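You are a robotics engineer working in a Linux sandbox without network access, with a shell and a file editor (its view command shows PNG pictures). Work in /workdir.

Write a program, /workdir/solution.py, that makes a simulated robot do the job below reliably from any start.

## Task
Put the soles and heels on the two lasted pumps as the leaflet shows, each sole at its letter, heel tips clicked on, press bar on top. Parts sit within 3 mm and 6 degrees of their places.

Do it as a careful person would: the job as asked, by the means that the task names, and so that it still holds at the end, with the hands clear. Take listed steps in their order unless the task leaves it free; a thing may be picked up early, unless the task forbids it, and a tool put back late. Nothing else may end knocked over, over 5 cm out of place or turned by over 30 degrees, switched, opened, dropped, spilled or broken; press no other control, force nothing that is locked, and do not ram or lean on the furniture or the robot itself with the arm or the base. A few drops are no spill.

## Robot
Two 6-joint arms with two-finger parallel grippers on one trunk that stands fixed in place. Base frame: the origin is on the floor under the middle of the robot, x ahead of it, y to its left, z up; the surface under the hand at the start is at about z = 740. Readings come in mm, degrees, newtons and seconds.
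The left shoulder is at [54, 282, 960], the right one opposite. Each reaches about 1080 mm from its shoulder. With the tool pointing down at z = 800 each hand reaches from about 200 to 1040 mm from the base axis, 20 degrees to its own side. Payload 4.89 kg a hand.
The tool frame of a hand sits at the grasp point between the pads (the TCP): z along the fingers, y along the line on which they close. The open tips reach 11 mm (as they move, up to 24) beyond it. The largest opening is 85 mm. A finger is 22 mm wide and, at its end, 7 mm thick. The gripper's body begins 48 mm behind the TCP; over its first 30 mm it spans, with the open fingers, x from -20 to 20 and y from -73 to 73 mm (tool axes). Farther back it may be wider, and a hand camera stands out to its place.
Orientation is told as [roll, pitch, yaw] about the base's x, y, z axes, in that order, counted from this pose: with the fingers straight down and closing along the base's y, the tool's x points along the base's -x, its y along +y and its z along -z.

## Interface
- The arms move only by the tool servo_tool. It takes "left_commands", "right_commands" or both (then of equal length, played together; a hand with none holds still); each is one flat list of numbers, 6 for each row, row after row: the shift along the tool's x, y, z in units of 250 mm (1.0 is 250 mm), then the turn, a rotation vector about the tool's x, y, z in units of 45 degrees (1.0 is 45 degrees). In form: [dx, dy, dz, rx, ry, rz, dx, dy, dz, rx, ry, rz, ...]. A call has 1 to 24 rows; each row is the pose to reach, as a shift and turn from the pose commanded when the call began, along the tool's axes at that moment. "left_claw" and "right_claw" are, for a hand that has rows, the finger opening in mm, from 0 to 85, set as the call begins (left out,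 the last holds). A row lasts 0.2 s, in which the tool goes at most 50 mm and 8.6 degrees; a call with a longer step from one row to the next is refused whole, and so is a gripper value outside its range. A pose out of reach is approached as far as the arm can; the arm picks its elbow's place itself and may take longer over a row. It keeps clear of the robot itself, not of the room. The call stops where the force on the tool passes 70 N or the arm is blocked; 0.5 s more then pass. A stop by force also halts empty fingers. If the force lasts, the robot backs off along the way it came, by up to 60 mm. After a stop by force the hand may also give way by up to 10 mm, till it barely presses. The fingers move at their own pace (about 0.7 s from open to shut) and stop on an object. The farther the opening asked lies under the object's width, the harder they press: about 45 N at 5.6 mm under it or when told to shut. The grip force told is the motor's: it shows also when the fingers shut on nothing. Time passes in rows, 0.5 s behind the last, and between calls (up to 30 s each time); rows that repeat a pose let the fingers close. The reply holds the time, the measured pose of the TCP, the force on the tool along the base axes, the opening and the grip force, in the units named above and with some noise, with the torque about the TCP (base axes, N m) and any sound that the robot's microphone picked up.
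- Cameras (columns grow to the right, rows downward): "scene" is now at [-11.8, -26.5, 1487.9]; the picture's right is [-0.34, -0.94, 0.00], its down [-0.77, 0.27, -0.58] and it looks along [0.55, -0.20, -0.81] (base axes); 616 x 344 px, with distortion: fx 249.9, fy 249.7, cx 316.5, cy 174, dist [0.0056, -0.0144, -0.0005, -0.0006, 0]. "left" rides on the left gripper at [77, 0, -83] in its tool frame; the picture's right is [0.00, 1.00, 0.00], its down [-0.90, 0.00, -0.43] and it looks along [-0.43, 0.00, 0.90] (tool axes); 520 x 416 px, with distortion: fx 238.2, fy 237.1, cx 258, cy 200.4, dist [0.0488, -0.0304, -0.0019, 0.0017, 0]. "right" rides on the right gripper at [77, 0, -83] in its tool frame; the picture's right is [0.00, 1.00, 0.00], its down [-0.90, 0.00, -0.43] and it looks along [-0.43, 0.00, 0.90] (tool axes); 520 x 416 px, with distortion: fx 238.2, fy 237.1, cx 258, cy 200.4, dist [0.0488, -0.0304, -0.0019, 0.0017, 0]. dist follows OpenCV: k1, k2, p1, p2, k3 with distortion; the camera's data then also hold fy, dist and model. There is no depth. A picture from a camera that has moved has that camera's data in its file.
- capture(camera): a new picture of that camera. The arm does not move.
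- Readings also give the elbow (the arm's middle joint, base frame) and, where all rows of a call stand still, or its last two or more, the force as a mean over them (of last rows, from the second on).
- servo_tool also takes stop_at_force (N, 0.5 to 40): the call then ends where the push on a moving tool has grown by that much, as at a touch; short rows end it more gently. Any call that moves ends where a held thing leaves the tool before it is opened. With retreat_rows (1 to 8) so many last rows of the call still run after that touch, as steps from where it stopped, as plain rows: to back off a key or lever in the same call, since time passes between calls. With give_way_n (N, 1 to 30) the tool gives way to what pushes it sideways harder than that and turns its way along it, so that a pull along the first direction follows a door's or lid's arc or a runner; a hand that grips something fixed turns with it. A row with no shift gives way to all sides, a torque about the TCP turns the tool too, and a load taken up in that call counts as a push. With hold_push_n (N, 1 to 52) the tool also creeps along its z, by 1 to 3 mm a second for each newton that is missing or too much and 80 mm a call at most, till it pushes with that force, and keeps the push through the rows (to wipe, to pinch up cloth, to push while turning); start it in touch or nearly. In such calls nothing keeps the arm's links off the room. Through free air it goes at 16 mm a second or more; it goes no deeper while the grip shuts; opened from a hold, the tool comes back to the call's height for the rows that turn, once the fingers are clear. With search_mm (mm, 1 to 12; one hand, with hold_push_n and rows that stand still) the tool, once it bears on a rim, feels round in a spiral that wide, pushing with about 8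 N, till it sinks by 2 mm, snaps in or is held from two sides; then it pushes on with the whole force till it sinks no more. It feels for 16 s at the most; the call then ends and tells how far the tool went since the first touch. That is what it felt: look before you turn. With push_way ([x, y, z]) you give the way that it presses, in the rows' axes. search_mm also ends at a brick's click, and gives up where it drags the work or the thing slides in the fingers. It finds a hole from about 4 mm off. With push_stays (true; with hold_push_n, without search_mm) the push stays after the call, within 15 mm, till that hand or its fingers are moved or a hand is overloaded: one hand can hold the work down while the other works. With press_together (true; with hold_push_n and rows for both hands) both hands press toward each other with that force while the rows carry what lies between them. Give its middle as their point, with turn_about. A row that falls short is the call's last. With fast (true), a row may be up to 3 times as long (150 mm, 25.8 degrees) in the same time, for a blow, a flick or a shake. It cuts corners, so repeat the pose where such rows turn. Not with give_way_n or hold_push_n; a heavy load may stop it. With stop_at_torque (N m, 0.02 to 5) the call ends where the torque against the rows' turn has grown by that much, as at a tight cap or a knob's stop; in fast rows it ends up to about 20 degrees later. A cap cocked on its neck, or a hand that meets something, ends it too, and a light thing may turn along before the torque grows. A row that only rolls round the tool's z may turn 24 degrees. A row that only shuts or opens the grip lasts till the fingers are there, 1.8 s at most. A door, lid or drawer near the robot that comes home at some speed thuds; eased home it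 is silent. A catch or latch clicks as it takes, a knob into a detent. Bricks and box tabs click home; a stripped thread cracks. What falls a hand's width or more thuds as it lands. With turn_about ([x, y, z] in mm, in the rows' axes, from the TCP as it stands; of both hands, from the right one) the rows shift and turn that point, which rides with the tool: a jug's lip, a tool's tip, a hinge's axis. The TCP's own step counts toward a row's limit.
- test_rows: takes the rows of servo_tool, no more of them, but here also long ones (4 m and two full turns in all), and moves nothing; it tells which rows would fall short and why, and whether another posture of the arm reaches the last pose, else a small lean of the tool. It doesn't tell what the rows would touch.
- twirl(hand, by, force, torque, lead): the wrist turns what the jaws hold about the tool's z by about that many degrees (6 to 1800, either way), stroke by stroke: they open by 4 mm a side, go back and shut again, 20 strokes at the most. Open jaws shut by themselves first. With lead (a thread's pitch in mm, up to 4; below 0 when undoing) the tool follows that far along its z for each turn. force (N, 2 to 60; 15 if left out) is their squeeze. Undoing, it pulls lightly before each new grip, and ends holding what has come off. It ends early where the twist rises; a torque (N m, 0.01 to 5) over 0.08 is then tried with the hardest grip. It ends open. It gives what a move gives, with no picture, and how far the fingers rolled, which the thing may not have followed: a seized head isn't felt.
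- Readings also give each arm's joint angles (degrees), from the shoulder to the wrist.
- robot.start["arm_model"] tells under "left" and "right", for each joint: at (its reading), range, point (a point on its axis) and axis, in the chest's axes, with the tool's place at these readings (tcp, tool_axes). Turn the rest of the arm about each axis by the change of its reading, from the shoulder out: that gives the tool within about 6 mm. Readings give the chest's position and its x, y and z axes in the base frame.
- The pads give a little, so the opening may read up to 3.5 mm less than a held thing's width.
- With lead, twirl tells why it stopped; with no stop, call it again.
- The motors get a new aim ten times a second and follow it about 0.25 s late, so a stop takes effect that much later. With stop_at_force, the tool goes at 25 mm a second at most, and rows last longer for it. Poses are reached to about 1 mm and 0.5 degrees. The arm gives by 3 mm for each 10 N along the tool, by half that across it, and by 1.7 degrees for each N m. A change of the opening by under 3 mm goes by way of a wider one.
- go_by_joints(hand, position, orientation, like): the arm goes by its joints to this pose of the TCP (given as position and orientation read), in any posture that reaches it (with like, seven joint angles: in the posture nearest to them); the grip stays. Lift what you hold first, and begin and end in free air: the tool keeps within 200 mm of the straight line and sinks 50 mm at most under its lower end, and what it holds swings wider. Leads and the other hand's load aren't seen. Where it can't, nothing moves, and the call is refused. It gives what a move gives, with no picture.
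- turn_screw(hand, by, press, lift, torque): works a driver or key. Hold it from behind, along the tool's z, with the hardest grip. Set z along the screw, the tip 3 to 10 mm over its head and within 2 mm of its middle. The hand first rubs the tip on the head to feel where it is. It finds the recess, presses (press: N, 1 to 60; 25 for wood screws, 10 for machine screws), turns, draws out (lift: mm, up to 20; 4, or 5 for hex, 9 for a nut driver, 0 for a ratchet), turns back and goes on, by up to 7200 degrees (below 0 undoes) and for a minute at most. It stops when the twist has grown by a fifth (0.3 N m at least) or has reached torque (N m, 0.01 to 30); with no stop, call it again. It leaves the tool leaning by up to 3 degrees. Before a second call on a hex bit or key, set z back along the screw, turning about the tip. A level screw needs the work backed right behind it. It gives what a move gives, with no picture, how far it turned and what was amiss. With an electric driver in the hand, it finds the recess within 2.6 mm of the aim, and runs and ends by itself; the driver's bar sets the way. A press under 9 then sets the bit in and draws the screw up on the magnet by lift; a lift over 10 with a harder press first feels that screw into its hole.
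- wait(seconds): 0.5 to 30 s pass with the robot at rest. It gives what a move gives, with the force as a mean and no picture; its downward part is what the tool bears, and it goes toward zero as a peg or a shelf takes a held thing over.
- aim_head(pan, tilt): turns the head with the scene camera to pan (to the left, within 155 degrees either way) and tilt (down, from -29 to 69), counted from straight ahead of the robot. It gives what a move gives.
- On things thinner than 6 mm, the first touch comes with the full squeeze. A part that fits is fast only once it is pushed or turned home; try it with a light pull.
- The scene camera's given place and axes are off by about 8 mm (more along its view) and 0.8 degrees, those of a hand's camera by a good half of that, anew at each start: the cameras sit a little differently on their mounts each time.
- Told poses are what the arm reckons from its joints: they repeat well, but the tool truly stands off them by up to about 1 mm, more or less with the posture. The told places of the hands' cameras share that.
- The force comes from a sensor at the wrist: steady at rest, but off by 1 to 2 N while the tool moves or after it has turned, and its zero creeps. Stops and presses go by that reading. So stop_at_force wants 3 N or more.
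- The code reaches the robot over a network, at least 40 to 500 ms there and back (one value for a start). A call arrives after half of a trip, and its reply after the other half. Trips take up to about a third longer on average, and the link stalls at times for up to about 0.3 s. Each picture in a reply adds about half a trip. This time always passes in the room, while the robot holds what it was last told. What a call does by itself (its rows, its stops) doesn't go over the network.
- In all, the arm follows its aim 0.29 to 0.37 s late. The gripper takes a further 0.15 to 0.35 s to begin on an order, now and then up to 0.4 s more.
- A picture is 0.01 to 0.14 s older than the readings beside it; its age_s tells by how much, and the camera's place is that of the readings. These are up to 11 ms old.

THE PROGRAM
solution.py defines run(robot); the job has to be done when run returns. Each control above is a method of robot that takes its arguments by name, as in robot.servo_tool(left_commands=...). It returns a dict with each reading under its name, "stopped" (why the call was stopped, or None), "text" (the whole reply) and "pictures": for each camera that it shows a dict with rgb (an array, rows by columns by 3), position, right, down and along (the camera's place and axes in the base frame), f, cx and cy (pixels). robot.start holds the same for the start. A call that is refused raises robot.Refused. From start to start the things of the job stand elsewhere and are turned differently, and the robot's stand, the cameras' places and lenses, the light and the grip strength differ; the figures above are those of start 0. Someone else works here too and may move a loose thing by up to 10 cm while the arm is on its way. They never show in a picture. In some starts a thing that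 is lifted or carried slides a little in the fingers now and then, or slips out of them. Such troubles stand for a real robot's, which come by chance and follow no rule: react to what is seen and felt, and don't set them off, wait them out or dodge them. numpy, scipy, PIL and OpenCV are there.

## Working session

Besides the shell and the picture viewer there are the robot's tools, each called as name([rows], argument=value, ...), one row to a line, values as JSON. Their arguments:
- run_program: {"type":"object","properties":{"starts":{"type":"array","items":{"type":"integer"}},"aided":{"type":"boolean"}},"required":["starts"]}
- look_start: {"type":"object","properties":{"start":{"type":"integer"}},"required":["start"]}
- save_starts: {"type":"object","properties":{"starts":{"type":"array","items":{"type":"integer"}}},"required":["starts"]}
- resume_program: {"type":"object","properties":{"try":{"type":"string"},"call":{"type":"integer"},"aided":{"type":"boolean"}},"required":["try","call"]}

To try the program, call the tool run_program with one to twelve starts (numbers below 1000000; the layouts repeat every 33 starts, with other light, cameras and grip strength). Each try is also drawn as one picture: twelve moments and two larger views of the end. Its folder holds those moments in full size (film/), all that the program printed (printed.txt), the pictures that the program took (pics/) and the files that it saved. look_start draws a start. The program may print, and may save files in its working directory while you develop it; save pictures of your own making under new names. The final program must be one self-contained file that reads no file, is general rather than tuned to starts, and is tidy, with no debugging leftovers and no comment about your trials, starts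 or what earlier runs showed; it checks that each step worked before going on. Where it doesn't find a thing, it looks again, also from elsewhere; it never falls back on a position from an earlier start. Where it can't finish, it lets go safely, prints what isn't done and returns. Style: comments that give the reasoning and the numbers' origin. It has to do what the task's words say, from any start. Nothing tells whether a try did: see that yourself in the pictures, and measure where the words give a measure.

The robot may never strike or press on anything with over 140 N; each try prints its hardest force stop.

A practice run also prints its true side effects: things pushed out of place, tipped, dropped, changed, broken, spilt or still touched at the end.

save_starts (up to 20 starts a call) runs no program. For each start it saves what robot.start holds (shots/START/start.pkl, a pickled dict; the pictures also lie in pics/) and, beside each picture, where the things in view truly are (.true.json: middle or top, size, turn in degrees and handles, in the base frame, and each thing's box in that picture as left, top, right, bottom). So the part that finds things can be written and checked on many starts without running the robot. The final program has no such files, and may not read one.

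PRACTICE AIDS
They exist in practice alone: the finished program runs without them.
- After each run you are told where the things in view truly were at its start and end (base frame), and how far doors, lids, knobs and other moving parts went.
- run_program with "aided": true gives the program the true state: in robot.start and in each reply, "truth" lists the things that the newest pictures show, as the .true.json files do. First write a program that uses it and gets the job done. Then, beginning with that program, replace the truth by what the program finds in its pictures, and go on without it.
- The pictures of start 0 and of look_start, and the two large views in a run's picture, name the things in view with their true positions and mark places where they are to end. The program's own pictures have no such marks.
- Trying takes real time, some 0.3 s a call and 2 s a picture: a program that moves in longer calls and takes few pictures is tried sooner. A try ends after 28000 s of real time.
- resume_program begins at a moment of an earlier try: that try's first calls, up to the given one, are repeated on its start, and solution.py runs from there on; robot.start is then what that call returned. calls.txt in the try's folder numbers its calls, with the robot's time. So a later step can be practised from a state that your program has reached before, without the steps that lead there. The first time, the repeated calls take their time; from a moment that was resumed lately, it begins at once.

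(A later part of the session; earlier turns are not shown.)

```bash
cd /workdir && cat src/d_vision.py src/e_scan.py
```

```text
# ------------------------------------------------------------------------------------------------
# The gripper's shape, in the tool frame
# ------------------------------------------------------------------------------------------------

def finger_reach(opening):
    """How far the tips stand beyond the TCP: they swing on 57.5 mm links (checked by touch)."""
    return np.sqrt(57.5 ** 2 - (opening / 2 - 5.5) ** 2) - 32.8


def gripper_blocks(opening):
    """Pads, finger backs, links and palm: each a half width in x and a convex outline in (y, z)."""
    y, z = opening / 2, finger_reach(opening)
    elbow = np.array([63 + 0.11 * opening, -64 - 0.33 * opening])
    half = [(11, [(y, z), (y + 7.5, z), (y + 7.5, z - 38), (y, z - 38)]),
            (9, [(y + 7, z - 7), (y + 13.5, z - 7), (y + 14, z - 38), (y + 7, z - 38)]),
            (15, [(y + 2, z - 37), (y + 32, z - 45), elbow, elbow - [22, 8]]),
            (19.5, [(y + 1, z - 39), (y + 14, z - 39), (20, -82), (6, -82)]),
            (19.5, [(0, -48), (16, -48), (43, -85), (0, -100)])]
    return [(x, np.array(outline, float) * [side, 1]) for x, outline in half for side in (1, -1)]


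def block_points(half_width, outline, spacing):
    rim = np.vstack([np.linspace(a, b, int(np.ceil(np.linalg.norm(b - a) / spacing)), endpoint=False)
                     for a, b in zip(outline, np.roll(outline, -1, 0))])
    across = np.linspace(-half_width, half_width, int(np.ceil(2 * half_width / spacing)) + 1)
    return np.c_[np.repeat(across, len(rim)), np.tile(rim, (len(across), 1))]


@functools.lru_cache(64)
def finger_points(opening):
    return np.vstack([block_points(*block, 7.6) for block in gripper_blocks(opening)[:4]])


@functools.lru_cache(64)
def body_points(opening):
    """Links, palm, the camera, and the box on the gripper's back."""
    camera = block_points(19, rectangle(-21, 21, -113, -83), 21) + [82, 0, 0]
    box = block_points(13, rectangle(-17, 17, -123, -85), 26) + [-44, 0, 0]
    return np.vstack([block_points(*block, 15) for block in gripper_blocks(opening)[4:6]]
                     + [block_points(*block, 20) for block in gripper_blocks(opening)[6:]] + [camera, box])


# ------------------------------------------------------------------------------------------------
# Pictures, and fitting a shape's edges to them
# ------------------------------------------------------------------------------------------------

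# A hand camera's nominal right, down and along axes and place, in the tool frame.
MOUNT = shift(76.75, 0, -83) @ turn([0, -25.5, 0]) @ turn([0, 0, 90])
# The middle of what it sees beside the fingers, and the turns of the tool that aim this downward.
GAZE = unit([-0.25, 0, 1])
VIEWS = np.array([turn([slant * np.cos(bearing), slant * np.sin(bearing), 0]) @ turn([180, 0, 0])
                  @ turn([0, 0, roll]) @ turn(swing(GAZE, UP))
                  for slant in range(0, 51, 10) for bearing in np.radians(range(0, 360 if slant else 1, 30))
                  for roll in range(0, 360, 30)])
# Brightness and two colour differences. Shadows change mostly the first, so colour counts for more.
OPPONENT = np.float32([[0.3, 0.55, 0.15], [1, -1, 0], [0.45, 0.45, -0.9]])
# Colours as measured against the bench's green, which takes out light and colour cast:
# log(red / green), log(blue / green), their scatter, and the range of log(brightness).
COLOURS = {"green": (0, 0, 0.05, 0.06, -2, 1), "steel": (0.19, 0.13, 0.06, 0.06, -0.45, 2),
           "black": (0.22, 0.12, 0.06, 0.07, -2, -0.6), "cork": (0.52, -0.35, 0.04, 0.05, -0.7, 0.4),
           "leather": (0.44, -0.25, 0.05, 0.05, -0.5, 2), "board": (0.4, -0.23, 0.08, 0.08, -0.9, 2),
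           "maroon": (1.1, 0.37, 0.3, 0.15, -2.5, -0.3), "brass": (0.39, -0.62, 0.07, 0.17, -0.9, 2),
           "pine": (0.29, -0.08, 0.06, 0.07, -0.6, 2), "yellow": (0.42, -0.6, 0.08, 0.22, -0.7, 2)}
# Edge samples of a shape, where a picture shows them, and how much each of them tells.
Edges = collections.namedtuple("Edges", "points pixels normal outward trust clear")


def sample(image, pixels):
    return cv2.remap(image, np.float32(pixels), None, cv2.INTER_LINEAR)


class Picture:
    def __init__(self, data, hand=None):
        self.rgb, self.hand = data["rgb"], hand
        self.lens = (data["f"], data.get("fy", data["f"]), data["cx"], data["cy"], *data.get("dist", [0] * 5)[:4])
        self.told = shift(data["position"])
        left, _, right = np.linalg.svd(np.array([data["right"], data["down"], data["along"]], float).T)
        self.told[:3, :3] = left @ right
        self.free = np.ones(self.rgb.shape[:2], np.uint8)
        if hand:
            # The camera's axes are told more finely than the tool's, but its place has an offset
            # of its own, so that is taken from the tool's reading.
            self.tool = self.told @ inverse(MOUNT)
            self.tool[:3, 3] = hand.pose[:3, 3]
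            self.told = shift(-hand.offset) @ self.tool @ MOUNT
            self.opening = hand.opening
            self.mask_gripper()
            some = self.rgb[::4, ::4].reshape(-1, 3) + 2.0
            bench = (some[:, 1] > np.maximum(1.06 * some[:, 0], 1.02 * some[:, 2])) & (np.abs(some[:, 1] - 145) < 95)
            if bench.mean() > 0.05:
                hand.greens.append(np.median(some[bench], 0))
        self.opponent = self.rgb.astype(np.float32) @ OPPONENT.T

    @property
    def pose(self):
        return shift(self.hand.offset) @ self.told @ self.hand.mount_error if self.hand else self.told

    def project(self, points, pose=None):
        pose = self.pose if pose is None else pose
        c = (points - pose[:3, 3]) @ pose[:3, :3]
        depth = np.maximum(c[..., 2], 1.0)
        x, y = c[..., 0] / depth, c[..., 1] / depth
        fx, fy, cx, cy, k1, k2, p1, p2 = self.lens
        r2 = x * x + y * y
        fade = np.minimum(1, 2.2 / (r2 + 1e-9))  # the lens model folds back beyond the corners
        radial = 1 + r2 * fade * (k1 + k2 * r2 * fade)
        return np.stack([cx + fx * (x * radial + fade * (2 * p1 * x * y + p2 * (r2 + 2 * x * x))),
                         cy + fy * (y * radial + fade * (2 * p2 * x * y + p1 * (r2 + 2 * y * y)))], -1)

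    def blot(self, mask, points, margin=2):
        """Clear the picture of the points' convex hull, as far as it is before the camera, from a mask."""
        depth = (points - self.pose[:3, 3]) @ self.pose[:3, 2] - 10
        front, back = depth > 0, depth <= 0
        if not front.any():
            return
        share = (depth[front, None] / (depth[front, None] - depth[back]))[..., None]
        cuts = points[front, None] * (1 - share) + points[back] * share
        hull = cv2.convexHull(np.int32(self.project(np.vstack([points[front], *cuts])) + 0.5))
        cv2.fillConvexPoly(mask, hull, 0)
        cv2.polylines(mask, [hull], True, 0, 2 * margin + 1)

    def mask_gripper(self):
        self.free[:] = 0
        self.free[5:-5, 5:-5] = 1
        tool = shift(self.hand.offset) @ self.told @ inverse(MOUNT)
        for block in gripper_blocks(self.opening):
            self.blot(self.free, apply(tool, block_points(*block, 40)), 4)

    def past_shoes(self, jig, jig_pose):
        """The mask of where the bench can be seen past the gripper, the shoes and the leaflet."""
        mask = self.free.copy()
        for shoe in jig.shoes:
            x = shoe.outline[:, 0]
            for low, high in ((-30, 42), (42, 90), (90, 220)):
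                part = shoe.outline[(x >= low) & (x <= high)]
                under = np.maximum(shoe.bottom(part[:, 0]), shoe.top(part[:, 0]) - 45)
                self.blot(mask, apply(jig_pose, np.vstack([np.c_[part, shoe.top(part[:, 0])], np.c_[part, under]])))
        self.blot(mask, apply(jig_pose, [(x, y, z) for x, z in ((250, 22), (250, 40), (410, 22), (410, 325))
                                         for y in (-222, 222)]))
        return mask

    def likeness(self, colour):
        """How much each pixel is of that colour, from 0 to 1."""
        if colour == "line":
            blue = np.log(cv2.GaussianBlur(np.float32(self.rgb[..., 2]), (0, 0), 0.8) + 10)
            ridge = cv2.morphologyEx(blue, cv2.MORPH_TOPHAT, cv2.getStructuringElement(cv2.MORPH_ELLIPSE, (7, 7)))
            return cv2.dilate(ridge ** 3 / (ridge ** 3 + 0.1 ** 3), np.ones((3, 3)))
        redness, blueness, red_scatter, blue_scatter, darkest, lightest = COLOURS[colour]
        bench = np.float32(np.median(self.hand.greens, 0))
        red, green, blue = np.moveaxis(np.log((cv2.GaussianBlur(self.rgb, (0, 0), 0.6) + np.float32(2)) / bench), 2, 0)
        # In glare red and green run into their limit; blue is the last to do so.
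        limit = np.log(252 / bench)
        due_green = np.minimum(blue - blueness, limit[1])
        due_red = np.minimum(blue - blueness + redness, limit[0])
        off = (((red - green - due_red + due_green) / red_scatter) ** 2 + ((green - due_green) / blue_scatter) ** 2
               + ((green - np.clip(green, darkest, lightest)) / 0.1) ** 2)
        return 1 / (1 + (off / 3) ** 2)

    def shows(self, pixels, mask=None):
        mask = self.free if mask is None else mask
        i = np.clip(pixels + 0.5, 0, np.array(mask.shape[::-1]) - 1).astype(int)
        return mask[i[..., 1], i[..., 0]] > 0

    def find_edges(self, edges, pose, reach, mask=None):
        """Look up to `reach` pixels to each side of the edge samples that ought to show."""
        camera = self.pose
        points = apply(pose, edges[:, 0])
        pixels = self.project(points, camera)
        along, outward, wall = (self.project(apply(pose, edges[:, 0] + edges[:, k]), camera) - pixels
                                for k in (1, 3, 4))
        along = unit(along)
        normal = along[:, ::-1] * [-1, 1]
        outward, wall = np.sign(np.sum(outward * normal, 1)), np.abs(np.sum(wall * normal, 1))
        eye = unit(camera[:3, 3] - points) @ pose[:3, :3]
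        face, side = np.sum(eye * edges[:, 2], 1), np.sum(eye * edges[:, 3], 1)
        inner = np.sum(edges[:, 2] * edges[:, 4], 1) > 0
        seen = np.where(inner, (face > 0.2) & (side > 0), (face > 0.2) | (side > 0.1)) & self.shows(pixels, mask)
        # A side wall under 3.5 pixels high blurs into one edge, somewhere between its two rims.
        # The crease atop a higher one is faint, and must not be mistaken for the outline below it.
        merged = (side > 0) & (wall < 3.5)
        crease = (face > 0) & (side > 0) & ~merged
        seen &= ~crease | (wall > 1.6 * reach)
        trust = np.where(merged, 0.5 / (1 + wall ** 2), np.where(crease, 0.6, 1.0))
        points, pixels, along, normal, outward, trust = (
            a[seen] for a in (edges[:, 0], pixels, along, normal, outward * ~crease, trust))
        if not len(points):
            return Edges(points, pixels, normal, outward, trust, trust)
        steps = np.arange(-reach - 3, reach + 3.1, 0.5)
        line = pixels[:, None] + steps[:, None] * normal[:, None]
        profile = sum(cv2.remap(self.opponent, np.float32(line + k * along[:, None]), None, cv2.INTER_CUBIC,
                                borderMode=cv2.BORDER_REPLICATE) for k in (-0.8, 0.8))
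        slope = np.linalg.norm(ndimage.gaussian_filter1d(profile, 1.4, axis=1, order=1), axis=2)[:, 5:-5]
        before, here, after = slope[:, :-2], slope[:, 1:-1], slope[:, 2:]
        steps = steps[6:-6]
        merit = ((here > before) & (here >= after) & self.shows(line[:, 6:-6], mask)) * here / (here + 12)
        merit = merit * np.exp(-1.1 * (steps / reach) ** 2)
        best = np.arange(len(points)), merit.argmax(1)
        before, here, after = before[best], here[best], after[best]
        offset = steps[best[1]] + np.clip(0.25 * (before - after) / np.minimum(before - 2 * here + after, -1e-6), -1, 1)
        clear = (merit[best] > 0) * here ** 2 / (here ** 2 + 3.5 ** 2)  # grain is about 1.5 levels a pixel
        return Edges(points, pixels + offset[:, None] * normal, normal, outward, trust, clear)

    def misfit(self, found, pose, camera=None):
        """By how many pixels the edge samples, in this pose, miss the edges found."""
        return np.sum((self.project(apply(pose, found.points), camera) - found.pixels) * found.normal, 1)


def nudged(pose, step, centre):
    """The pose shifted along and turned about its own axes, the turn about a point of its own."""
    return pose @ shift(step[:3]) @ turn(step[3:6], centre)


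def solve(errors, guess, spread, weight, scale):
    """One robust Gauss-Newton step; the unknowns are expected within `spread` of zero."""
    error = errors(guess)
    slopes = np.array([(errors(guess + 1e-3 * e) - error) / 1e-3 for e in np.eye(len(guess))]).T
    step = np.zeros(len(guess))
    for round_ in range(5):
        width = scale * (2 if round_ == 0 else 1)
        w = weight / (1 + ((error + slopes @ step) / width) ** 2) ** 2
        step = -np.linalg.solve(slopes.T @ (slopes * w[:, None]) + np.diag(spread ** -2.0),
                                slopes.T @ (w * error) + guess * spread ** -2.0)
    return guess + step, error + slopes @ step


def fit(kind, pose, pictures, reaches=(4, 2.5, 1.5, 1.5), spread=(10,) * 6, masks=None, pivot=None):
    """Refine a pose. Also gives the share of the edges in view that lie on an edge of the pictures.

    Blur makes light things look larger and dark ones smaller. So that this isn't taken for their
    distance, the outline may grow or shrink: that is the seventh unknown, in pixels.
    """
    step, share, pivot = np.zeros(7), 0.0, kind.centre if pivot is None else pivot
    cameras = [picture.pose for picture in pictures]
    for reach in reaches:
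        now = nudged(pose, step, pivot)
        found = [picture.find_edges(kind.edges, now, reach, mask)
                 for picture, mask in zip(pictures, masks or [None] * len(pictures))]
        joined = Edges(*map(np.concatenate, zip(*found)))

        def errors(x):
            moved = nudged(pose, x, pivot)
            return x[6] * joined.outward + np.concatenate(
                [picture.misfit(edges, moved, camera) for picture, edges, camera in zip(pictures, found, cameras)])

        if joined.trust.sum() < 10:
            return pose, 0.0
        step, error = solve(errors, step, np.r_[spread, 0.7], joined.trust * joined.clear, reach / 2.5)
        share = float(np.sum(joined.trust * joined.clear * (np.abs(error) < 0.8)) / joined.trust.sum())
    return nudged(pose, step, pivot), share


def support(edges, pose, pictures, masks=None):
    """The share of the edges in view that lie on an edge of the pictures."""
    on_edge = in_view = 0.0
    for picture, mask in zip(pictures, masks or [None] * len(pictures)):
        found = picture.find_edges(edges, pose, 1.5, mask)
        on_edge += np.sum(found.trust * found.clear * (np.abs(picture.misfit(found, pose)) < 0.8))
        in_view += found.trust.sum()
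    return on_edge / max(in_view, 1)


def spot_jig(picture, jig, guess, reach, step):
    """Search for the maroon shoes with their pale grooves and pockets. Gives the pose and its score."""
    red, green, blue = np.moveaxis(picture.rgb + np.float32(3), 2, 0)
    maroon = cv2.GaussianBlur(np.float32((red > 1.55 * green) & (blue > 0.9 * green) & (red > 30)), (0, 0), 1)
    layers = np.dstack([maroon, 1 - maroon, np.ones_like(maroon)]) * picture.free[..., None]
    for headings in ((-8, -4, 0, 4, 8), (-2, -1, 0, 1, 2)):
        moves = np.mgrid[-reach:reach + 0.1:step, -reach:reach + 0.1:step, 0:1].reshape(3, -1).T
        trials = []
        for heading in headings:
            pose = guess @ turn([0, 0, heading], jig.centre)
            on, off = (sample(layers, picture.project(apply(pose, p) + moves[:, None])).mean(1)
                       for p in (jig.maroon, jig.pale))
            merit = on[:, 0] / np.maximum(on[:, 2], 0.8) * off[:, 1] / np.maximum(off[:, 2], 0.8)
            trials.append((shift(moves[merit.argmax()]) @ pose, merit.max()))
        guess, score = max(trials, key=lambda trial: trial[1])
        reach, step = step, step / 4
    return guess, score


def calibrate(hand, pictures, jig, guess):
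    """Find how the hand's camera sits on its mount, from views of the jig with the wrist turned.

    Gives the jig's pose as this arm reckons it, and the edges' support.
    """
    spotted = [(picture, *spot_jig(picture, jig, guess, 48, 4)) for picture in pictures]
    views = [(picture, pose) for picture, pose, score in spotted if score > 0.6]
    if len(views) < 2:
        return guess, 0.0
    # Mount: twice the stated scatter. Jig: anywhere near, but flat on the bench.
    spread = np.array([6, 6, 6, 1, 1, 1, 20, 20, 0.7, 0.1, 0.1, 3], float)
    guess, step = views[0][1], np.zeros(12)
    for reach in (6, 5, 4, 2.5, 1.5, 1.5):
        found = []
        for picture, pose in views:
            high = jig.edges[:, 0, 2] > -50
            found += [(picture, picture.find_edges(jig.edges[high], pose, reach)),
                      (picture, picture.find_edges(jig.edges[~high], pose, reach, picture.past_shoes(jig, pose)))]

        def errors(x):
            mount, moved = shift(x[:3]) @ turn(x[3:6]), nudged(guess, x[6:], jig.centre)
            return np.concatenate([picture.misfit(edges, moved, picture.told @ mount) for picture, edges in found])

        trust, clear = np.hstack([(edges.trust, edges.clear) for _, edges in found])
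        for scale in (20, 6, 2) if reach == 6 else (reach / 2.5,):
            step, error = solve(errors, step, spread, trust * clear, scale)
        hand.mount_error = shift(step[:3]) @ turn(step[3:6])
        views = [(picture, nudged(guess, step[6:], jig.centre)) for picture in pictures]
    return views[0][1], float(np.sum(trust * clear * (np.abs(error) < 0.8)) / trust.sum())


# ------------------------------------------------------------------------------------------------
# Finding things on the bench
# ------------------------------------------------------------------------------------------------

class Scan:
    """Edges and colours of several pictures, thrown onto level planes over a part of the bench.

    A real edge falls on the same spot from every view in the plane of its own height, so a shape
    is looked for by summing along its rim through these planes.
    """
    CELL, LAYER, LAYERS = 2.0, 6.0, 10

    def __init__(self, place, pictures, low, high, kinds, floor=BENCH):
        self.pictures, self.floor = pictures, floor
        self.colours = ["green"] + sorted({guise.colour for kind in kinds for guise in kind.guises})
        self.masks = [picture.past_shoes(place.jig, place.jig_pose) if floor == BENCH else picture.free
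                      for picture in pictures]
        self.corner = np.r_[low[:2], floor + 3]
        self.steps = np.array([self.CELL, self.CELL, self.LAYER])
        self.size = np.r_[np.ceil(np.subtract(high[:2], low[:2]) / self.CELL), self.LAYERS].astype(int)
        self.grid = np.float32(np.moveaxis(np.indices(self.size[:2]), 0, -1) * self.CELL + self.corner[:2])
        self.volume = np.zeros((self.LAYERS, 2 + len(self.colours), *self.size[:2]), np.float32)
        self.seen = np.zeros((self.LAYERS, 1, *self.size[:2]), np.float32)
        for picture, mask in zip(pictures, self.masks):
            self.add(picture, mask)
        self.indoors = place.jig.room_distance(apply(inverse(place.jig_pose), np.insert(self.grid, 2, BENCH, -1))) > 2
        self.volume *= self.indoors / (self.seen + 0.01)

    def add(self, picture, mask):
        eye = picture.pose[:3, 3]
        height = eye[2] - BENCH
        first, last = (np.clip((eye[:2] + side * 1.4 * height - self.corner[:2]) / self.CELL, 0, self.size[:2])
                       .astype(int) for side in (-1, 1))
        if np.any(last - first < 5):
            return
        window = np.s_[first[0]:last[0], first[1]:last[1]]
        smooth = cv2.GaussianBlur(picture.opponent, (0, 0), 170 / height)
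        likenesses = [picture.likeness(colour) for colour in self.colours]
        steep = np.float32((300 / height) / (1 + np.sum((self.grid[window] - eye[:2]) ** 2, -1) / height ** 2) ** 3)
        for layer in range(self.LAYERS):
            pixels = np.float32(picture.project(np.insert(self.grid[window], 2, self.corner[2] + layer * self.LAYER, -1)))
            plan = sample(smooth, pixels)
            dx, dy = (cv2.Sobel(plan, cv2.CV_32F, *order, scale=1 / 8) for order in ((0, 1), (1, 0)))
            # Twice the edge's angle, so that it doesn't matter which side is the lighter one.
            doubled = [product @ np.ones(3, np.float32) for product in (dx * dx - dy * dy, 2 * dx * dy)]
            strongest = cv2.dilate(np.hypot(*doubled), np.ones((3, 3))) + 3.5 ** 2
            weight = sample(np.float32(mask), pixels) * steep
            self.seen[layer, 0][window] += weight
            for k, channel in enumerate([d / strongest for d in doubled] + [sample(c, pixels) for c in likenesses]):
                self.volume[layer, k][window] += weight * channel

    def score(self, kind, poses):
        """How well each pose's rim lies on edges and its face on the kind's colour."""
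        def read(channel, points):
            cells = (apply_each(poses, points) - self.corner) / self.steps
            return ndimage.map_coordinates(self.volume[:, channel], np.moveaxis(cells, -1, 0)[[2, 0, 1]],
                                           order=1, mode="nearest")

        edges = np.vstack([thinned(kind.rim, 48), thinned(kind.marks, 12)])
        along = apply_each(poses, edges[:, 1]) - poses[:, None, :3, 3]
        doubled = 2 * np.arctan2(along[..., 0], -along[..., 1])
        on_edges = np.mean(read(0, edges[:, 0]) * np.cos(doubled) + read(1, edges[:, 0]) * np.sin(doubled), 1)
        return on_edges * (0.4 + 0.6 * read(2 + self.colours.index(kind.colour), thinned(kind.face, 24)).mean(1))

    def sweep(self, kind):
        """Try every place, heading and rest in 4 mm steps. Gives scores with poses, the best first."""
        bins = np.arange(8) * np.pi / 4
        pad = int(1.5 * kind.radius / 4) + 2
        maps = [[cv2.dilate(np.maximum(layer[0] * np.float32(np.cos(a)) + layer[1] * np.float32(np.sin(a)), 0),
                            np.ones((3, 3))) for a in bins] + [layer[2 + self.colours.index(kind.colour)]]
                for layer in self.volume]
        maps = np.pad(np.int16(np.array(maps)[..., ::2, ::2] * 500), [(0, 0), (0, 0), (pad, pad), (pad, pad)])
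        rows, columns = np.array(maps.shape[2:]) - 2 * pad

        def mean(points, channels):
            total = np.zeros((rows, columns), np.int16)
            cells = np.round((points - [0, 0, 3]) / [4, 4, self.LAYER]).astype(int) + [pad, pad, 0]
            for (i, j, layer), channel in zip(cells.tolist(), channels):
                total += maps[min(max(layer, 0), self.LAYERS - 1), channel, i:i + rows, j:j + columns]
            return total * np.float32(0.002 / len(points))

        rim, face, found = thinned(kind.rim, 28), thinned(kind.face, 12), []
        for rest, lowest in itertools.product(kind.rests, (0,) if kind.colour == "board" else (0, 7, 14)):
            for heading in np.linspace(0, 360, int(kind.radius * 1.2), endpoint=False):
                pose = flat([0, 0, lowest - apply(rest, kind.skin)[:, 2].min()], heading) @ rest
                pose[:2, 3] -= apply(pose, kind.centre)[:2]
                along = rim[:, 1] @ pose[:2, :3].T
                points, ways = apply(pose, rim[:, 0]), np.arctan2(along[:, 0], -along[:, 1]) * 8 / np.pi
                ways = np.round(ways).astype(int) % 8
                # Both sides have to match, or any straight edge would get half the score.
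                scores = np.sqrt(mean(points[:14], ways[:14]) * mean(points[14:], ways[14:]))
                scores *= 0.4 + 0.6 * mean(apply(pose, face), itertools.repeat(8))
                for _ in range(2):
                    _, best, _, (j, i) = cv2.minMaxLoc(scores)
                    found.append((best, shift(*self.corner[:2] + [4 * i, 4 * j], self.floor) @ pose))
                    cv2.circle(scores, (j, i), 6, 0, -1)
        return sorted(found, key=lambda item: -item[0])

    def polish(self, kind, pose):
        """Climb to the best score nearby, with ever smaller random changes of all six coordinates."""
        random = np.random.default_rng(0)
        half = (kind.body.high - kind.body.low) / 2
        usual = np.r_[2, 2, 3, np.degrees([2.5 / half[1], 3.5 / half[0], 2.5 / half[0]])]
        if kind.colour == "board":
            usual[2:5] = 0
        for size in (1.3, 1, 1, 0.7, 0.5, 0.35, 0.25):
            steps = random.normal(size=(120, 6)) * usual * size * (random.random((120, 6)) < 0.6)
            steps[0] = 0
            poses = np.tile(np.eye(4), (len(steps), 1, 1))
            poses[:, :3, :3] = Rotation.from_rotvec(steps[:, 3:], degrees=True).as_matrix()
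            poses[:, :3, 3] = steps[:, :3] + kind.centre - poses[:, :3, :3] @ kind.centre
            poses = pose @ poses
            poses[:, 2, 3] = np.maximum(poses[:, 2, 3], self.floor - (poses[:, 2, :3] @ kind.skin.T).min(1))
            scores = self.score(kind, poses)
            pose = poses[scores.argmax()]
        return scores.max(), pose

    def verify(self, kind, pose, tilt=10):
        """Fit the shape to the pictures that show it best, and rate it by edges, marks and colour."""
        face = apply(pose, kind.face)
        ratings = [picture.shows(picture.project(face), mask).mean() * unit(picture.pose[:3, 3] - face[0])[2]
                   / np.linalg.norm(picture.pose[:3, 3] - face[0]) for picture, mask in zip(self.pictures, self.masks)]
        best = [i for i in np.argsort(ratings)[::-1][:5] if ratings[i] >= 0.3 * max(ratings)]
        pictures, masks = [self.pictures[i] for i in best], [self.masks[i] for i in best]
        spread = (10, 10, 0.5, 0.1, 0.1, 10) if kind.colour == "board" else (10, 10, 10, tilt, tilt, 10)
        pose, merit = fit(kind, pose, pictures, (3, 2, 1.5, 1.5), spread, masks)
        if len(kind.marks):
            merit *= 0.6 + 0.4 * min(support(kind.marks, pose, pictures, masks) / 0.7, 1)
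        cells = np.clip(np.round((apply(pose, kind.face) - self.corner) / self.steps), 0, self.size - 1).astype(int)
        colour = self.volume[cells[:, 2], 2 + self.colours.index(kind.colour), cells[:, 0], cells[:, 1]].mean()
        return Thing(kind, pose, merit * min(0.3 + colour, 1))

    def candidates(self, kind, places=4):
        return sorted((thing for guise in kind.guises for thing in self.sightings(guise, places)),
                      key=lambda thing: -thing.merit)

    def sightings(self, kind, places):
        """The likeliest few places of the kind, each with its rival ways of lying there."""
        groups = []
        for score, pose in self.sweep(kind):
            if score < 0.25:
                break
            group = next((g for g in groups if gap(g[0][1], pose, kind.centre)[0] < 0.6 * kind.radius), None)
            if group is None and len(groups) < places:
                groups.append([(score, pose)])
            elif group and len(group) < 8 and score > 0.75 * group[0][0]:
                apart = np.array([np.abs(apply(p - pose, kind.skin)).max() for _, p in group])
                if apart.min() > 9 and np.sum(apart < 0.5 * kind.radius) < 3:
                    group.append((score, pose))
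        found = []
        for group in groups:
            rivals = [self.polish(kind, pose) for _, pose in group]
            enough = max(0.15, 0.75 * max(score for score, _ in rivals))
            found += [self.verify(kind, pose) for score, pose in rivals if score >= enough]
        return found

    def clutter(self, known):
        """Whatever else hides the bench from all views, as boxes as high as it could be."""
        hidden = (self.volume[:, 2] < 0.15) & (self.seen[:, 0] > 0.3) & self.indoors
        for thing in known:
            hidden &= thing.kind.body.across(apply(inverse(thing.pose), np.insert(self.grid, 2, thing.centre[2], -1))) > 10
        count, labels = cv2.connectedComponents(cv2.morphologyEx(np.uint8(hidden[0]), cv2.MORPH_OPEN, np.ones((7, 7))))
        heights, found = np.cumprod(hidden, 0).sum(0) * self.LAYER, []
        for cells in (labels == k for k in range(1, count)):
            middle, size, heading = cv2.minAreaRect(self.grid[cells])
            height = np.percentile(heights[cells], 80)
            outline = rectangle(-0.5, 0.5, -0.5, 0.5) * np.add(size, 4)
            box = Slab(outline, 0, height + 6 if height < self.LAYERS * self.LAYER else 110)
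            found.append(Thing(Kind("clutter", None, [box], spacing=20), flat([*middle, BENCH], heading)))
        return found
```

```bash
cd /workdir && cat src/f_arm.py src/g_world.py src/h_look.py
```

```text
# ------------------------------------------------------------------------------------------------
# The arms
# ------------------------------------------------------------------------------------------------

DOWN = np.diag([-1.0, 1.0, -1.0, 1.0])  # the tool at orientation [0, 0, 0]
# Link lengths, from the arm model that the robot tells.
UPPER_ARM, FOREARM, WRIST_SIDE, WRIST_LINK, WRIST_TO_TCP = 425.0, 392.0, 134.0, 100.0, 242.0
ROLL_LIMIT = 168.0  # the last joint ends at 175


class Hand:
    """One arm: what it was told, what it reads, and where its links stand for a pose of the tool."""

    def __init__(self, robot, name):
        self.robot, self.name = robot, name
        self.side = 1 if name == "left" else -1
        self.base = np.add(robot.start["chest position"], robot.start["arm_model"][name]["point"][0])
        self.mount_error = np.eye(4)
        self.offset = np.zeros(3)  # makes this arm's reckoning agree with the other's
        self.greens = []  # the bench's colour in each of this camera's pictures
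        self.grip = None  # while it holds something
        self.shunned = []  # places of the wrist that the arm failed to reach
        self.events = []  # sounds, and reasons for stops
        self.read(robot.start)
        self.claw = 85.0

    def read(self, reply):
        self.reply = reply
        self.pose = shift(np.add(reply[self.name + "_position"], self.offset))
        self.pose[:3, :3] = (Rotation.from_euler("xyz", reply[self.name + "_orientation"], degrees=True).as_matrix()
                             @ DOWN[:3, :3])
        self.opening = float(reply[self.name + "_grip_width"])
        self.force = np.array(reply[self.name + "_wrist_force"], float)
        self.events += [str(reply[key]) for key in ("heard", "stopped") if reply.get(key)]

    def noticed(self, *words):
        return any(word in event for word in words for event in self.events)

    def correct(self, offset):
        self.offset = self.offset + offset
        self.pose = shift(offset) @ self.pose

    def look(self):
        return Picture(self.robot.capture(camera=self.name)["pictures"][self.name], self)

    def play(self, poses, claw=None, **options):
        """Run through the poses, a row each. Gives the reason if that was stopped."""
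        if claw is not None:
            self.claw = float(np.clip(claw, 0, 85))
            options[self.name + "_claw"] = self.claw
        for first in range(0, max(len(poses) - 1, 1), 23):  # each further call begins with the last one's end
            if first and max(gap(self.pose, poses[first])) > 8:
                return "it fell short"
            rows = [inverse(self.pose) @ pose for pose in poses[first:first + 24]]
            numbers = np.concatenate([np.r_[row[:3, 3] / 250, rotation_vector(row) / 45] for row in rows])
            try:
                self.read(self.robot.servo_tool(**{self.name + "_commands": numbers.tolist()}, **options))
            except self.robot.Refused as refusal:
                return str(refusal)
            options.pop(self.name + "_claw", None)
            if self.reply["stopped"]:
                return self.reply["stopped"]
        return None

    def set_claw(self, opening):
        return self.play([self.pose], opening)

    def feel(self, goal, force, stride=1.5, way=-UP):
        """Go slowly along a line to the goal, till something pushes back. Says whether that happened."""
        left = max((goal - self.pose)[:3, 3] @ unit(way), 0)
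        rests = np.linspace(left, 0, int(left / stride) + 2)[1:]
        return bool(self.play([shift(-rest * unit(way)) @ goal for rest in rests], stop_at_force=force))

    def push(self, force, **options):
        self.play([self.pose] * 4, hold_push_n=force, push_way=(-UP @ self.pose[:3, :3]).tolist(), **options)

    def line(self, goal, step=40.0, twist=8.0):
        """Rows along the straight way to the goal."""
        distance, degrees = gap(self.pose, goal)
        count = int(max(1, np.ceil(distance / step), np.ceil(degrees / twist)))
        way = inverse(self.pose) @ goal
        return [self.pose @ shift(way[:3, 3] * k / count) @ turn(rotation_vector(way) * k / count)
                for k in range(1, count + 1)]

    def wrist_axes(self, position, pointing):
        """The wrist's centre, the normal of the arm's plane, and the last but one joint's axis."""
        wrist = position - WRIST_TO_TCP * pointing - self.base
        out = np.maximum(np.hypot(wrist[..., 0], wrist[..., 1]), WRIST_SIDE + 1)
        bearing = np.arctan2(wrist[..., 1], wrist[..., 0]) + self.side * np.arcsin(WRIST_SIDE / out)
        normal = np.stack([-np.sin(bearing), np.cos(bearing), 0 * bearing], -1)
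        return wrist, normal, unit(np.cross(pointing, normal))

    def posture(self, poses):
        """For poses of the tool: balls that hold the links, the last joint's angle, and the leeway left."""
        position, pointing = poses[..., :3, 3], poses[..., :3, 2]
        wrist, normal, axis = self.wrist_axes(position, pointing)
        knuckle = wrist - WRIST_LINK * axis
        end = knuckle + self.side * 127 * normal  # of the forearm
        ahead = np.cross(normal, UP)
        out = np.sum(end * ahead, -1)
        span = np.hypot(out, end[..., 2])
        raised = np.arctan2(end[..., 2], out) + np.arccos(np.clip(
            (UPPER_ARM ** 2 + span ** 2 - FOREARM ** 2) / (2 * UPPER_ARM * span), -1, 1))
        elbow = UPPER_ARM * (np.cos(raised)[..., None] * ahead + np.sin(raised)[..., None] * UP)
        roll = np.degrees(np.arctan2(np.sum(poses[..., :3, 1] * axis, -1), -np.sum(poses[..., :3, 0] * axis, -1)))
        # Neither stretched nor folded up, and away from the wrist's singular posture.
        leeway = np.min([805 - span, span - 215, out - 130, 2 * (ROLL_LIMIT - np.abs(roll)),
                         200 * (0.9 - np.abs(np.sum(pointing * normal, -1)))], 0)
        balls = np.stack([elbow, (elbow + end) / 2, end, knuckle, wrist, wrist + 60 * pointing,
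                          wrist + 115 * pointing], -2) + self.base
        return balls, roll, leeway

    BALL_RADII = np.array([70, 45, 60, 60, 60, 44, 46.0])

    def with_roll(self, position, pointing, roll):
        """The tool pose that has this angle of the last joint."""
        pointing = unit(pointing)
        axis = self.wrist_axes(np.asarray(position, float), pointing)[2]
        pose = shift(position)
        pose[:3, :3] = np.c_[-axis, np.cross(axis, pointing), pointing]
        return pose @ turn([0, 0, roll])

    def sweep(self, start, goal, step=45.0):
        """Rows from one pose to another, turning the way round that the last joint allows."""
        rolls = self.posture(np.array([start, goal]))[1]
        count = int(max(1, gap(start, goal)[0] / step + 1, abs(rolls[1] - rolls[0]) / 10))
        while True:
            poses = [self.with_roll(start[:3, 3] * (1 - t) + goal[:3, 3] * t, start[:3, 2] * (1 - t) + goal[:3, 2] * t,
                                    rolls[0] * (1 - t) + rolls[1] * t) for t in np.linspace(0, 1, count + 1)]
            widest = max(gap(a, b)[1] for a, b in zip(poses, poses[1:]))
            if widest < 8.3:
                return poses[1:]
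            count = int(count * widest / 8.2) + 1


# ------------------------------------------------------------------------------------------------
# The workplace: what stands where, and how the hands get about in it
# ------------------------------------------------------------------------------------------------

class Setback(Exception):
    """A step did not work out; the caller looks again and tries anew."""


class Workplace:
    def __init__(self, robot):
        self.robot = robot
        self.hands = [Hand(robot, "right"), Hand(robot, "left")]
        self.jig, self.jig_pose = Jig(), None
        self.things = []
        self.phantoms = []      # sightings that a closer look did not bear out
        self.doubted = []       # poses of parts that the last look before gripping did not bear out
        self.failed_grips = []
        self.random = np.random.default_rng(0)

    def other(self, hand):
        return self.hands[hand is self.hands[0]]

    def distance(self, points, without=None, reach=30):
        """Distance of points from everything known; exact up to `reach`."""
        shape, points = points.shape[:-1], points.reshape(-1, 3)
        local = apply(inverse(self.jig_pose), points)
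        out = np.minimum(self.jig.room_distance(local), points[:, 2] - BENCH)
        low = np.flatnonzero(local[:, 2] < POST_TOP + 10 + reach)
        if len(low):
            points, local = points[low], local[low]
            near = (np.abs(local[:, 0] - 95) < 125 + reach) & (np.abs(local[:, 1]) < 120 + reach)
            out[low[near]] = np.minimum(out[low[near]], self.jig.distance(local[near]))
            first, last = points.min(0) - reach, points.max(0) + reach
            for thing in self.things:
                if thing is not without and np.all(thing.low < last) and np.all(thing.high > first):
                    near = thing.encloses(points, reach)
                    if near.any():
                        out[low[near]] = np.minimum(out[low[near]], thing.distance(points[near], reach))
        return out.reshape(shape)

    def link_room(self, hand, poses):
        """How much room the links have, beyond 10 mm for the roughness of their model."""
        balls, _, leeway = hand.posture(poses)
        other = self.other(hand)
        parked = self.rest_pose(other)
        others = np.vstack([other.posture(parked)[0], apply(parked, [0, 0, -60]), other.base])
        apart = np.linalg.norm(balls[..., None, :] - others, axis=-1) - np.r_[other.BALL_RADII + 50, 160, 200]
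        room = (np.minimum(self.distance(balls, reach=90), apart.min(-1)) - hand.BALL_RADII - 10).min(-1)
        return np.where(leeway > 0, room, np.minimum(room, leeway))

    def arm_room(self, hand, poses):
        """The same for choosing where to go, which also leaves out what the arm has failed to reach."""
        room = self.link_room(hand, poses)
        for wrist in hand.shunned:
            room[np.linalg.norm(poses[:, :3, 3] - WRIST_TO_TCP * poses[:, :3, 2] - wrist, axis=1) < 60] = -1
        return room

    def room(self, poses, points, without=None):
        """For each pose of the tool, how much room these points of it have."""
        return self.distance(apply_each(poses, points), without).min(1)

    def clearance(self, hand, poses):
        poses = np.reshape(poses, (-1, 4, 4))
        points = [finger_points(hand.opening)[::2], body_points(hand.opening)]
        if hand.grip:
            points.append(apply(inverse(hand.grip.tool), hand.grip.kind.skin))
        return np.minimum(self.link_room(hand, poses), self.room(poses, np.vstack(points)))

    def route(self, hand, goal):
        """Rows to the goal: straight if that is clear, else over higher stations nearer to the robot."""
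        ends = np.array([hand.pose, goal])
        at_ends = self.clearance(hand, ends)
        middle = np.array([450.0, self.jig_pose[1, 3] / 2 + hand.side * 170, 1080.0])

        def station(pose, height, pull):
            position = np.r_[pose[:2, 3], max(pose[2, 3], height)] * (1 - pull) + middle * pull
            return hand.with_roll(position, pose[:3, 2] * (1 - pull) - UP * pull, hand.posture(pose)[1])

        choices = [(0, 0), (880, 0), (970, 0), (880, 0.25), (1020, 0.1), (900, 0.6), (0, 1)]
        best = -np.inf, None
        for i, j in sorted(itertools.product(range(len(choices)), repeat=2), key=sum):
            stations = [hand.pose, station(hand.pose, *choices[i]), station(goal, *choices[j]), goal]
            legs = [leg for leg in zip(stations, stations[1:]) if max(gap(*leg)) > 0.01]
            poses = np.array([goal] + [pose for leg in legs for pose in hand.sweep(*leg, step=22)])
            away = np.linalg.norm(poses[:, None, :3, 3] - ends[:, :3, 3], axis=-1)
            wanted = np.minimum((at_ends - 2 + 0.1 * away).min(1), 15)
            spare = (self.clearance(hand, poses) - wanted).min()
            if spare > best[0]:
                best = spare, legs
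            if spare >= 0:
                break
        if best[0] < -8:
            raise Setback("no clear way for the %s hand" % hand.name)
        return [pose for leg in best[1] for pose in hand.sweep(*leg)]

    def move(self, hand, goal, claw=None):
        stopped = hand.play(self.route(hand, goal) + [goal], claw)
        if stopped or max(gap(hand.pose, goal)) > 5:
            if not stopped:
                hand.shunned.append(apply(goal, -WRIST_TO_TCP * UP))
            raise Setback("the %s hand did not get there: %s" % (hand.name, stopped or "it fell short"))

    def rest_pose(self, hand):
        """Out of the other hand's way and, on the right, with the wrist well off the wall."""
        y = 600 if hand.side > 0 else max(-520, self.jig_pose[1, 3] - 220)
        return shift(380, y, 1120) @ DOWN

    def use(self, hand):
        other = self.other(hand)
        if gap(other.pose, self.rest_pose(other))[0] > 40:
            self.move(other, self.rest_pose(other))

    def viewpoint(self, hand, points, distance, used=(), slant=20, roll=None, margin=15):
        """The best pose of the tool for seeing the points, and what speaks against it.

        The view should be no more than `slant` off the vertical, and 35 degrees from those in `used`.
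        """
        target = points.mean(0)
        stretch = np.repeat([1.0, 1.25, 1.6, 2.1], len(VIEWS))
        poses = np.tile(VIEWS, (4, 1, 1))
        back = -poses[:, :3, :3] @ GAZE
        eyes = target + back * stretch[:, None] * distance
        poses[:, :3, 3] = eyes - poses[:, :3, :3] @ MOUNT[:3, 3]
        fit_for_use = self.arm_room(hand, poses) > margin
        poses, back, eyes, stretch = (a[fit_for_use] for a in (poses, back, eyes, stretch))
        points = thinned(points, 10)
        seen = np.einsum("npi,nij->npj", points - eyes[:, None], poses[:, :3, :3] @ MOUNT[:3, :3])
        across, down = np.abs(seen[..., 0]) / seen[..., 2], seen[..., 1] / seen[..., 2]
        shown = (across < 0.95) & (down > -0.75) & (down < np.where(across < 0.25, 0.6, 0.2))  # past the fingers
        rays = points[:, None] + unit(eyes[:, None] - points)[:, :, None] * np.arange(30, 180, 18)[:, None]
        rays = apply(inverse(self.jig_pose), rays)
        shown &= np.minimum(self.jig.distance(rays), self.jig.room_distance(rays)).min(-1) > 0
        cost = (np.maximum(np.degrees(np.arccos(np.clip(back[:, 2], -1, 1))) - slant, 0) + 50 * (stretch - 1)
                + 100 * (1 - shown.mean(1)))
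        rolls = hand.posture(poses)[1]
        cost += 0.05 * np.abs(rolls - hand.posture(hand.pose)[1]) if roll is None else 0.5 * np.abs(rolls - roll)
        for picture in used:
            apart = np.degrees(np.arccos(np.clip(back @ unit(picture.pose[:3, 3] - target), -1, 1)))
            cost += 1.5 * np.maximum(35 - apart, 0)
        for i in np.argsort(cost)[:150]:
            if self.clearance(hand, poses[i])[0] > margin:
                return poses[i], cost[i]
        return None, np.inf

    def view(self, hand, points, distance, **wishes):
        pose = self.viewpoint(hand, points, distance, **wishes)[0]
        if pose is None:
            raise Setback("the %s hand can't get a view" % hand.name)
        self.use(hand)
        self.move(hand, pose)
        if hand.claw < 85:
            hand.set_claw(85)
        return hand.look()


# ------------------------------------------------------------------------------------------------
# Looking for the jig and the parts
# ------------------------------------------------------------------------------------------------

class Lookout(Workplace):
    def find_jig(self):
        """Find the jig roughly with the head's camera, then exactly, and the cameras' mounts with it."""
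        picture = self.robot.start["pictures"]["scene"]
        for pan in (-20, 0, -40, 25, None):
            self.jig_pose, score = spot_jig(Picture(picture), self.jig, shift(600, 0, BENCH + SEAT), 560, 8)
            if score > 0.45:
                break
            if pan is None:
                raise Setback("the jig is not to be seen")
            for hand in self.hands:  # an arm may be in the way
                hand.play(hand.sweep(hand.pose, shift(380, hand.side * 380, 1130) @ DOWN))
            self.robot.aim_head(pan=pan, tilt=50)
            picture = self.robot.capture(camera="scene")["pictures"]["scene"]
        for hand in self.hands:
            pictures, first = [], hand is self.hands[0]
            # The jig has to show in different parts of the picture and with the wrist turned,
            # or a shifted or turned camera can't be told from a shifted or turned jig.
            for x, y, roll in ((-110, 0, -100), (0, 130, 0), (0, -130, 0), (-110, 0, 80), (0, 0, 160), (0, 0, 0)):
                with contextlib.suppress(Setback):
                    pictures.append(self.view(hand, apply(self.jig_pose, self.jig.pale + [x, y, 0]), 200,
                                              roll=roll, slant=10, margin=40 if first else 15))
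            pose, share = calibrate(hand, pictures, self.jig, self.jig_pose)
            if share < 0.5:
                raise Setback("the %s camera doesn't show the jig" % hand.name)
            if first:
                self.jig_pose = pose
            hand.correct(apply(self.jig_pose, self.jig.centre) - apply(pose, self.jig.centre))

    def loose(self, kind):
        return [thing for thing in self.things if thing.kind is kind and not thing.fitted]

    def nearer_hand(self, points, distance):
        return min(self.hands, key=lambda hand: self.viewpoint(hand, points, distance, slant=0)[1]
                   + 0.02 * np.linalg.norm(points.mean(0) - hand.base) + 3 * hand.side)

    def take_stock(self, scans, least=0.35):
        """Enter the scans' best sightings, as many as there are parts and no two in one place."""
        wanted = [kind for kind in STOCK if sum(thing.kind is kind for thing in self.things) < STOCK[kind]]
        found = [thing for scan in scans for kind in wanted for thing in scan.candidates(kind)]
        for new in sorted(found, key=lambda thing: -thing.merit):
            if (new.merit > least and sum(thing.kind is new.kind for thing in self.things) < STOCK[new.kind]
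                    and not any(new.overlaps(thing) for thing in self.things if thing.kind in STOCK)
                    and not any(new.overlaps(thing) for thing in self.phantoms if new.merit < 0.65)):
                self.things.append(new)

    def survey(self):
        """Look over the whole bench, each time from somewhat different places."""
        patch = np.array([[x, y, -SEAT] for x in (-130, 0, 130) for y in (-200, 0, 200)])
        scatter = 50 if self.things else 0
        pictures = []
        for hand in self.hands[::-1]:
            for x, y in ((-170, 120), (40, 120), (250, 150), (250, 350), (40, 350), (-170, 350)):
                aim = np.r_[[x, hand.side * y] + self.random.uniform(-scatter, scatter, 2), 0]
                with contextlib.suppress(Setback):
                    pictures.append(self.view(hand, apply(self.jig_pose, patch + aim), 330 - scatter, slant=10))
        scan = Scan(self, pictures, self.jig_pose[:2, 3] - [390, 490], self.jig_pose[:2, 3] + [420, 640],
                    [*STOCK, *BOARDS.values()])
        self.things = [thing for thing in self.things if thing.fitted] + [Thing(PLATE, self.jig_pose)]
        for side, board in BOARDS.items():
            self.things += [thing for thing in scan.candidates(board, 2)
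                            if side * (thing.centre - self.jig_pose[:3, 3])[1] > 0][:1]
        self.take_stock([scan])
        self.things += scan.clutter(self.things)

    def look_around(self, point):
        """Look anew at all that lies near a point: as far as a thing may have been moved, and more."""
        ring = np.c_[circle(*point[:2], 130, 8), np.full(8, BENCH)]
        hand, pictures = self.nearer_hand(ring, 290), []
        for _ in range(3):
            pictures.append(self.view(hand, ring, 290, used=pictures))
        self.things = [thing for thing in self.things if thing.kind not in STOCK or thing.fitted
                       or np.linalg.norm((thing.centre - point)[:2]) > 140]
        scans = [Scan(self, pictures, point - 250, point + 250, STOCK)]
        if PLATE.body.across(apply(inverse(self.jig_pose), point)) < 40:  # it may lie on the shoes
            scans += [Scan(self, pictures, point - 150, point + 150, STOCK, BENCH + SEAT + height)
                      for height in (-24, -3, 18, 39)]
        self.take_stock(scans, 0.5)

    def look_closely(self, hand, thing, views=2):
        """The part as close views show it, or None where it isn't there."""
        kind, pictures = thing.kind, []
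        floor = BENCH if thing.centre[2] < BENCH + 60 else thing.low[2] - 3
        while True:
            pictures.append(self.view(hand, apply(thing.pose, kind.rim[:, 0]), 150 + 0.6 * kind.radius, used=pictures))
            if len(pictures) < views:
                continue
            scan = Scan(self, pictures, thing.centre - kind.radius - 40, thing.centre + kind.radius + 40, [kind], floor)
            expected = scan.verify(thing.guise, thing.pose, 1 if thing.fitted else 10)
            found = [new for new in scan.candidates(kind, 2) + [expected]
                     if not any(new.overlaps(old) for old in self.things if old.kind is kind and old is not thing)]
            best = max(found, key=lambda new: new.merit + 0.03 * (new is expected), default=None)
            if best and best.merit > (0.65 if len(pictures) == views else 0.55):
                return best
            if len(pictures) > views:
                return None
```

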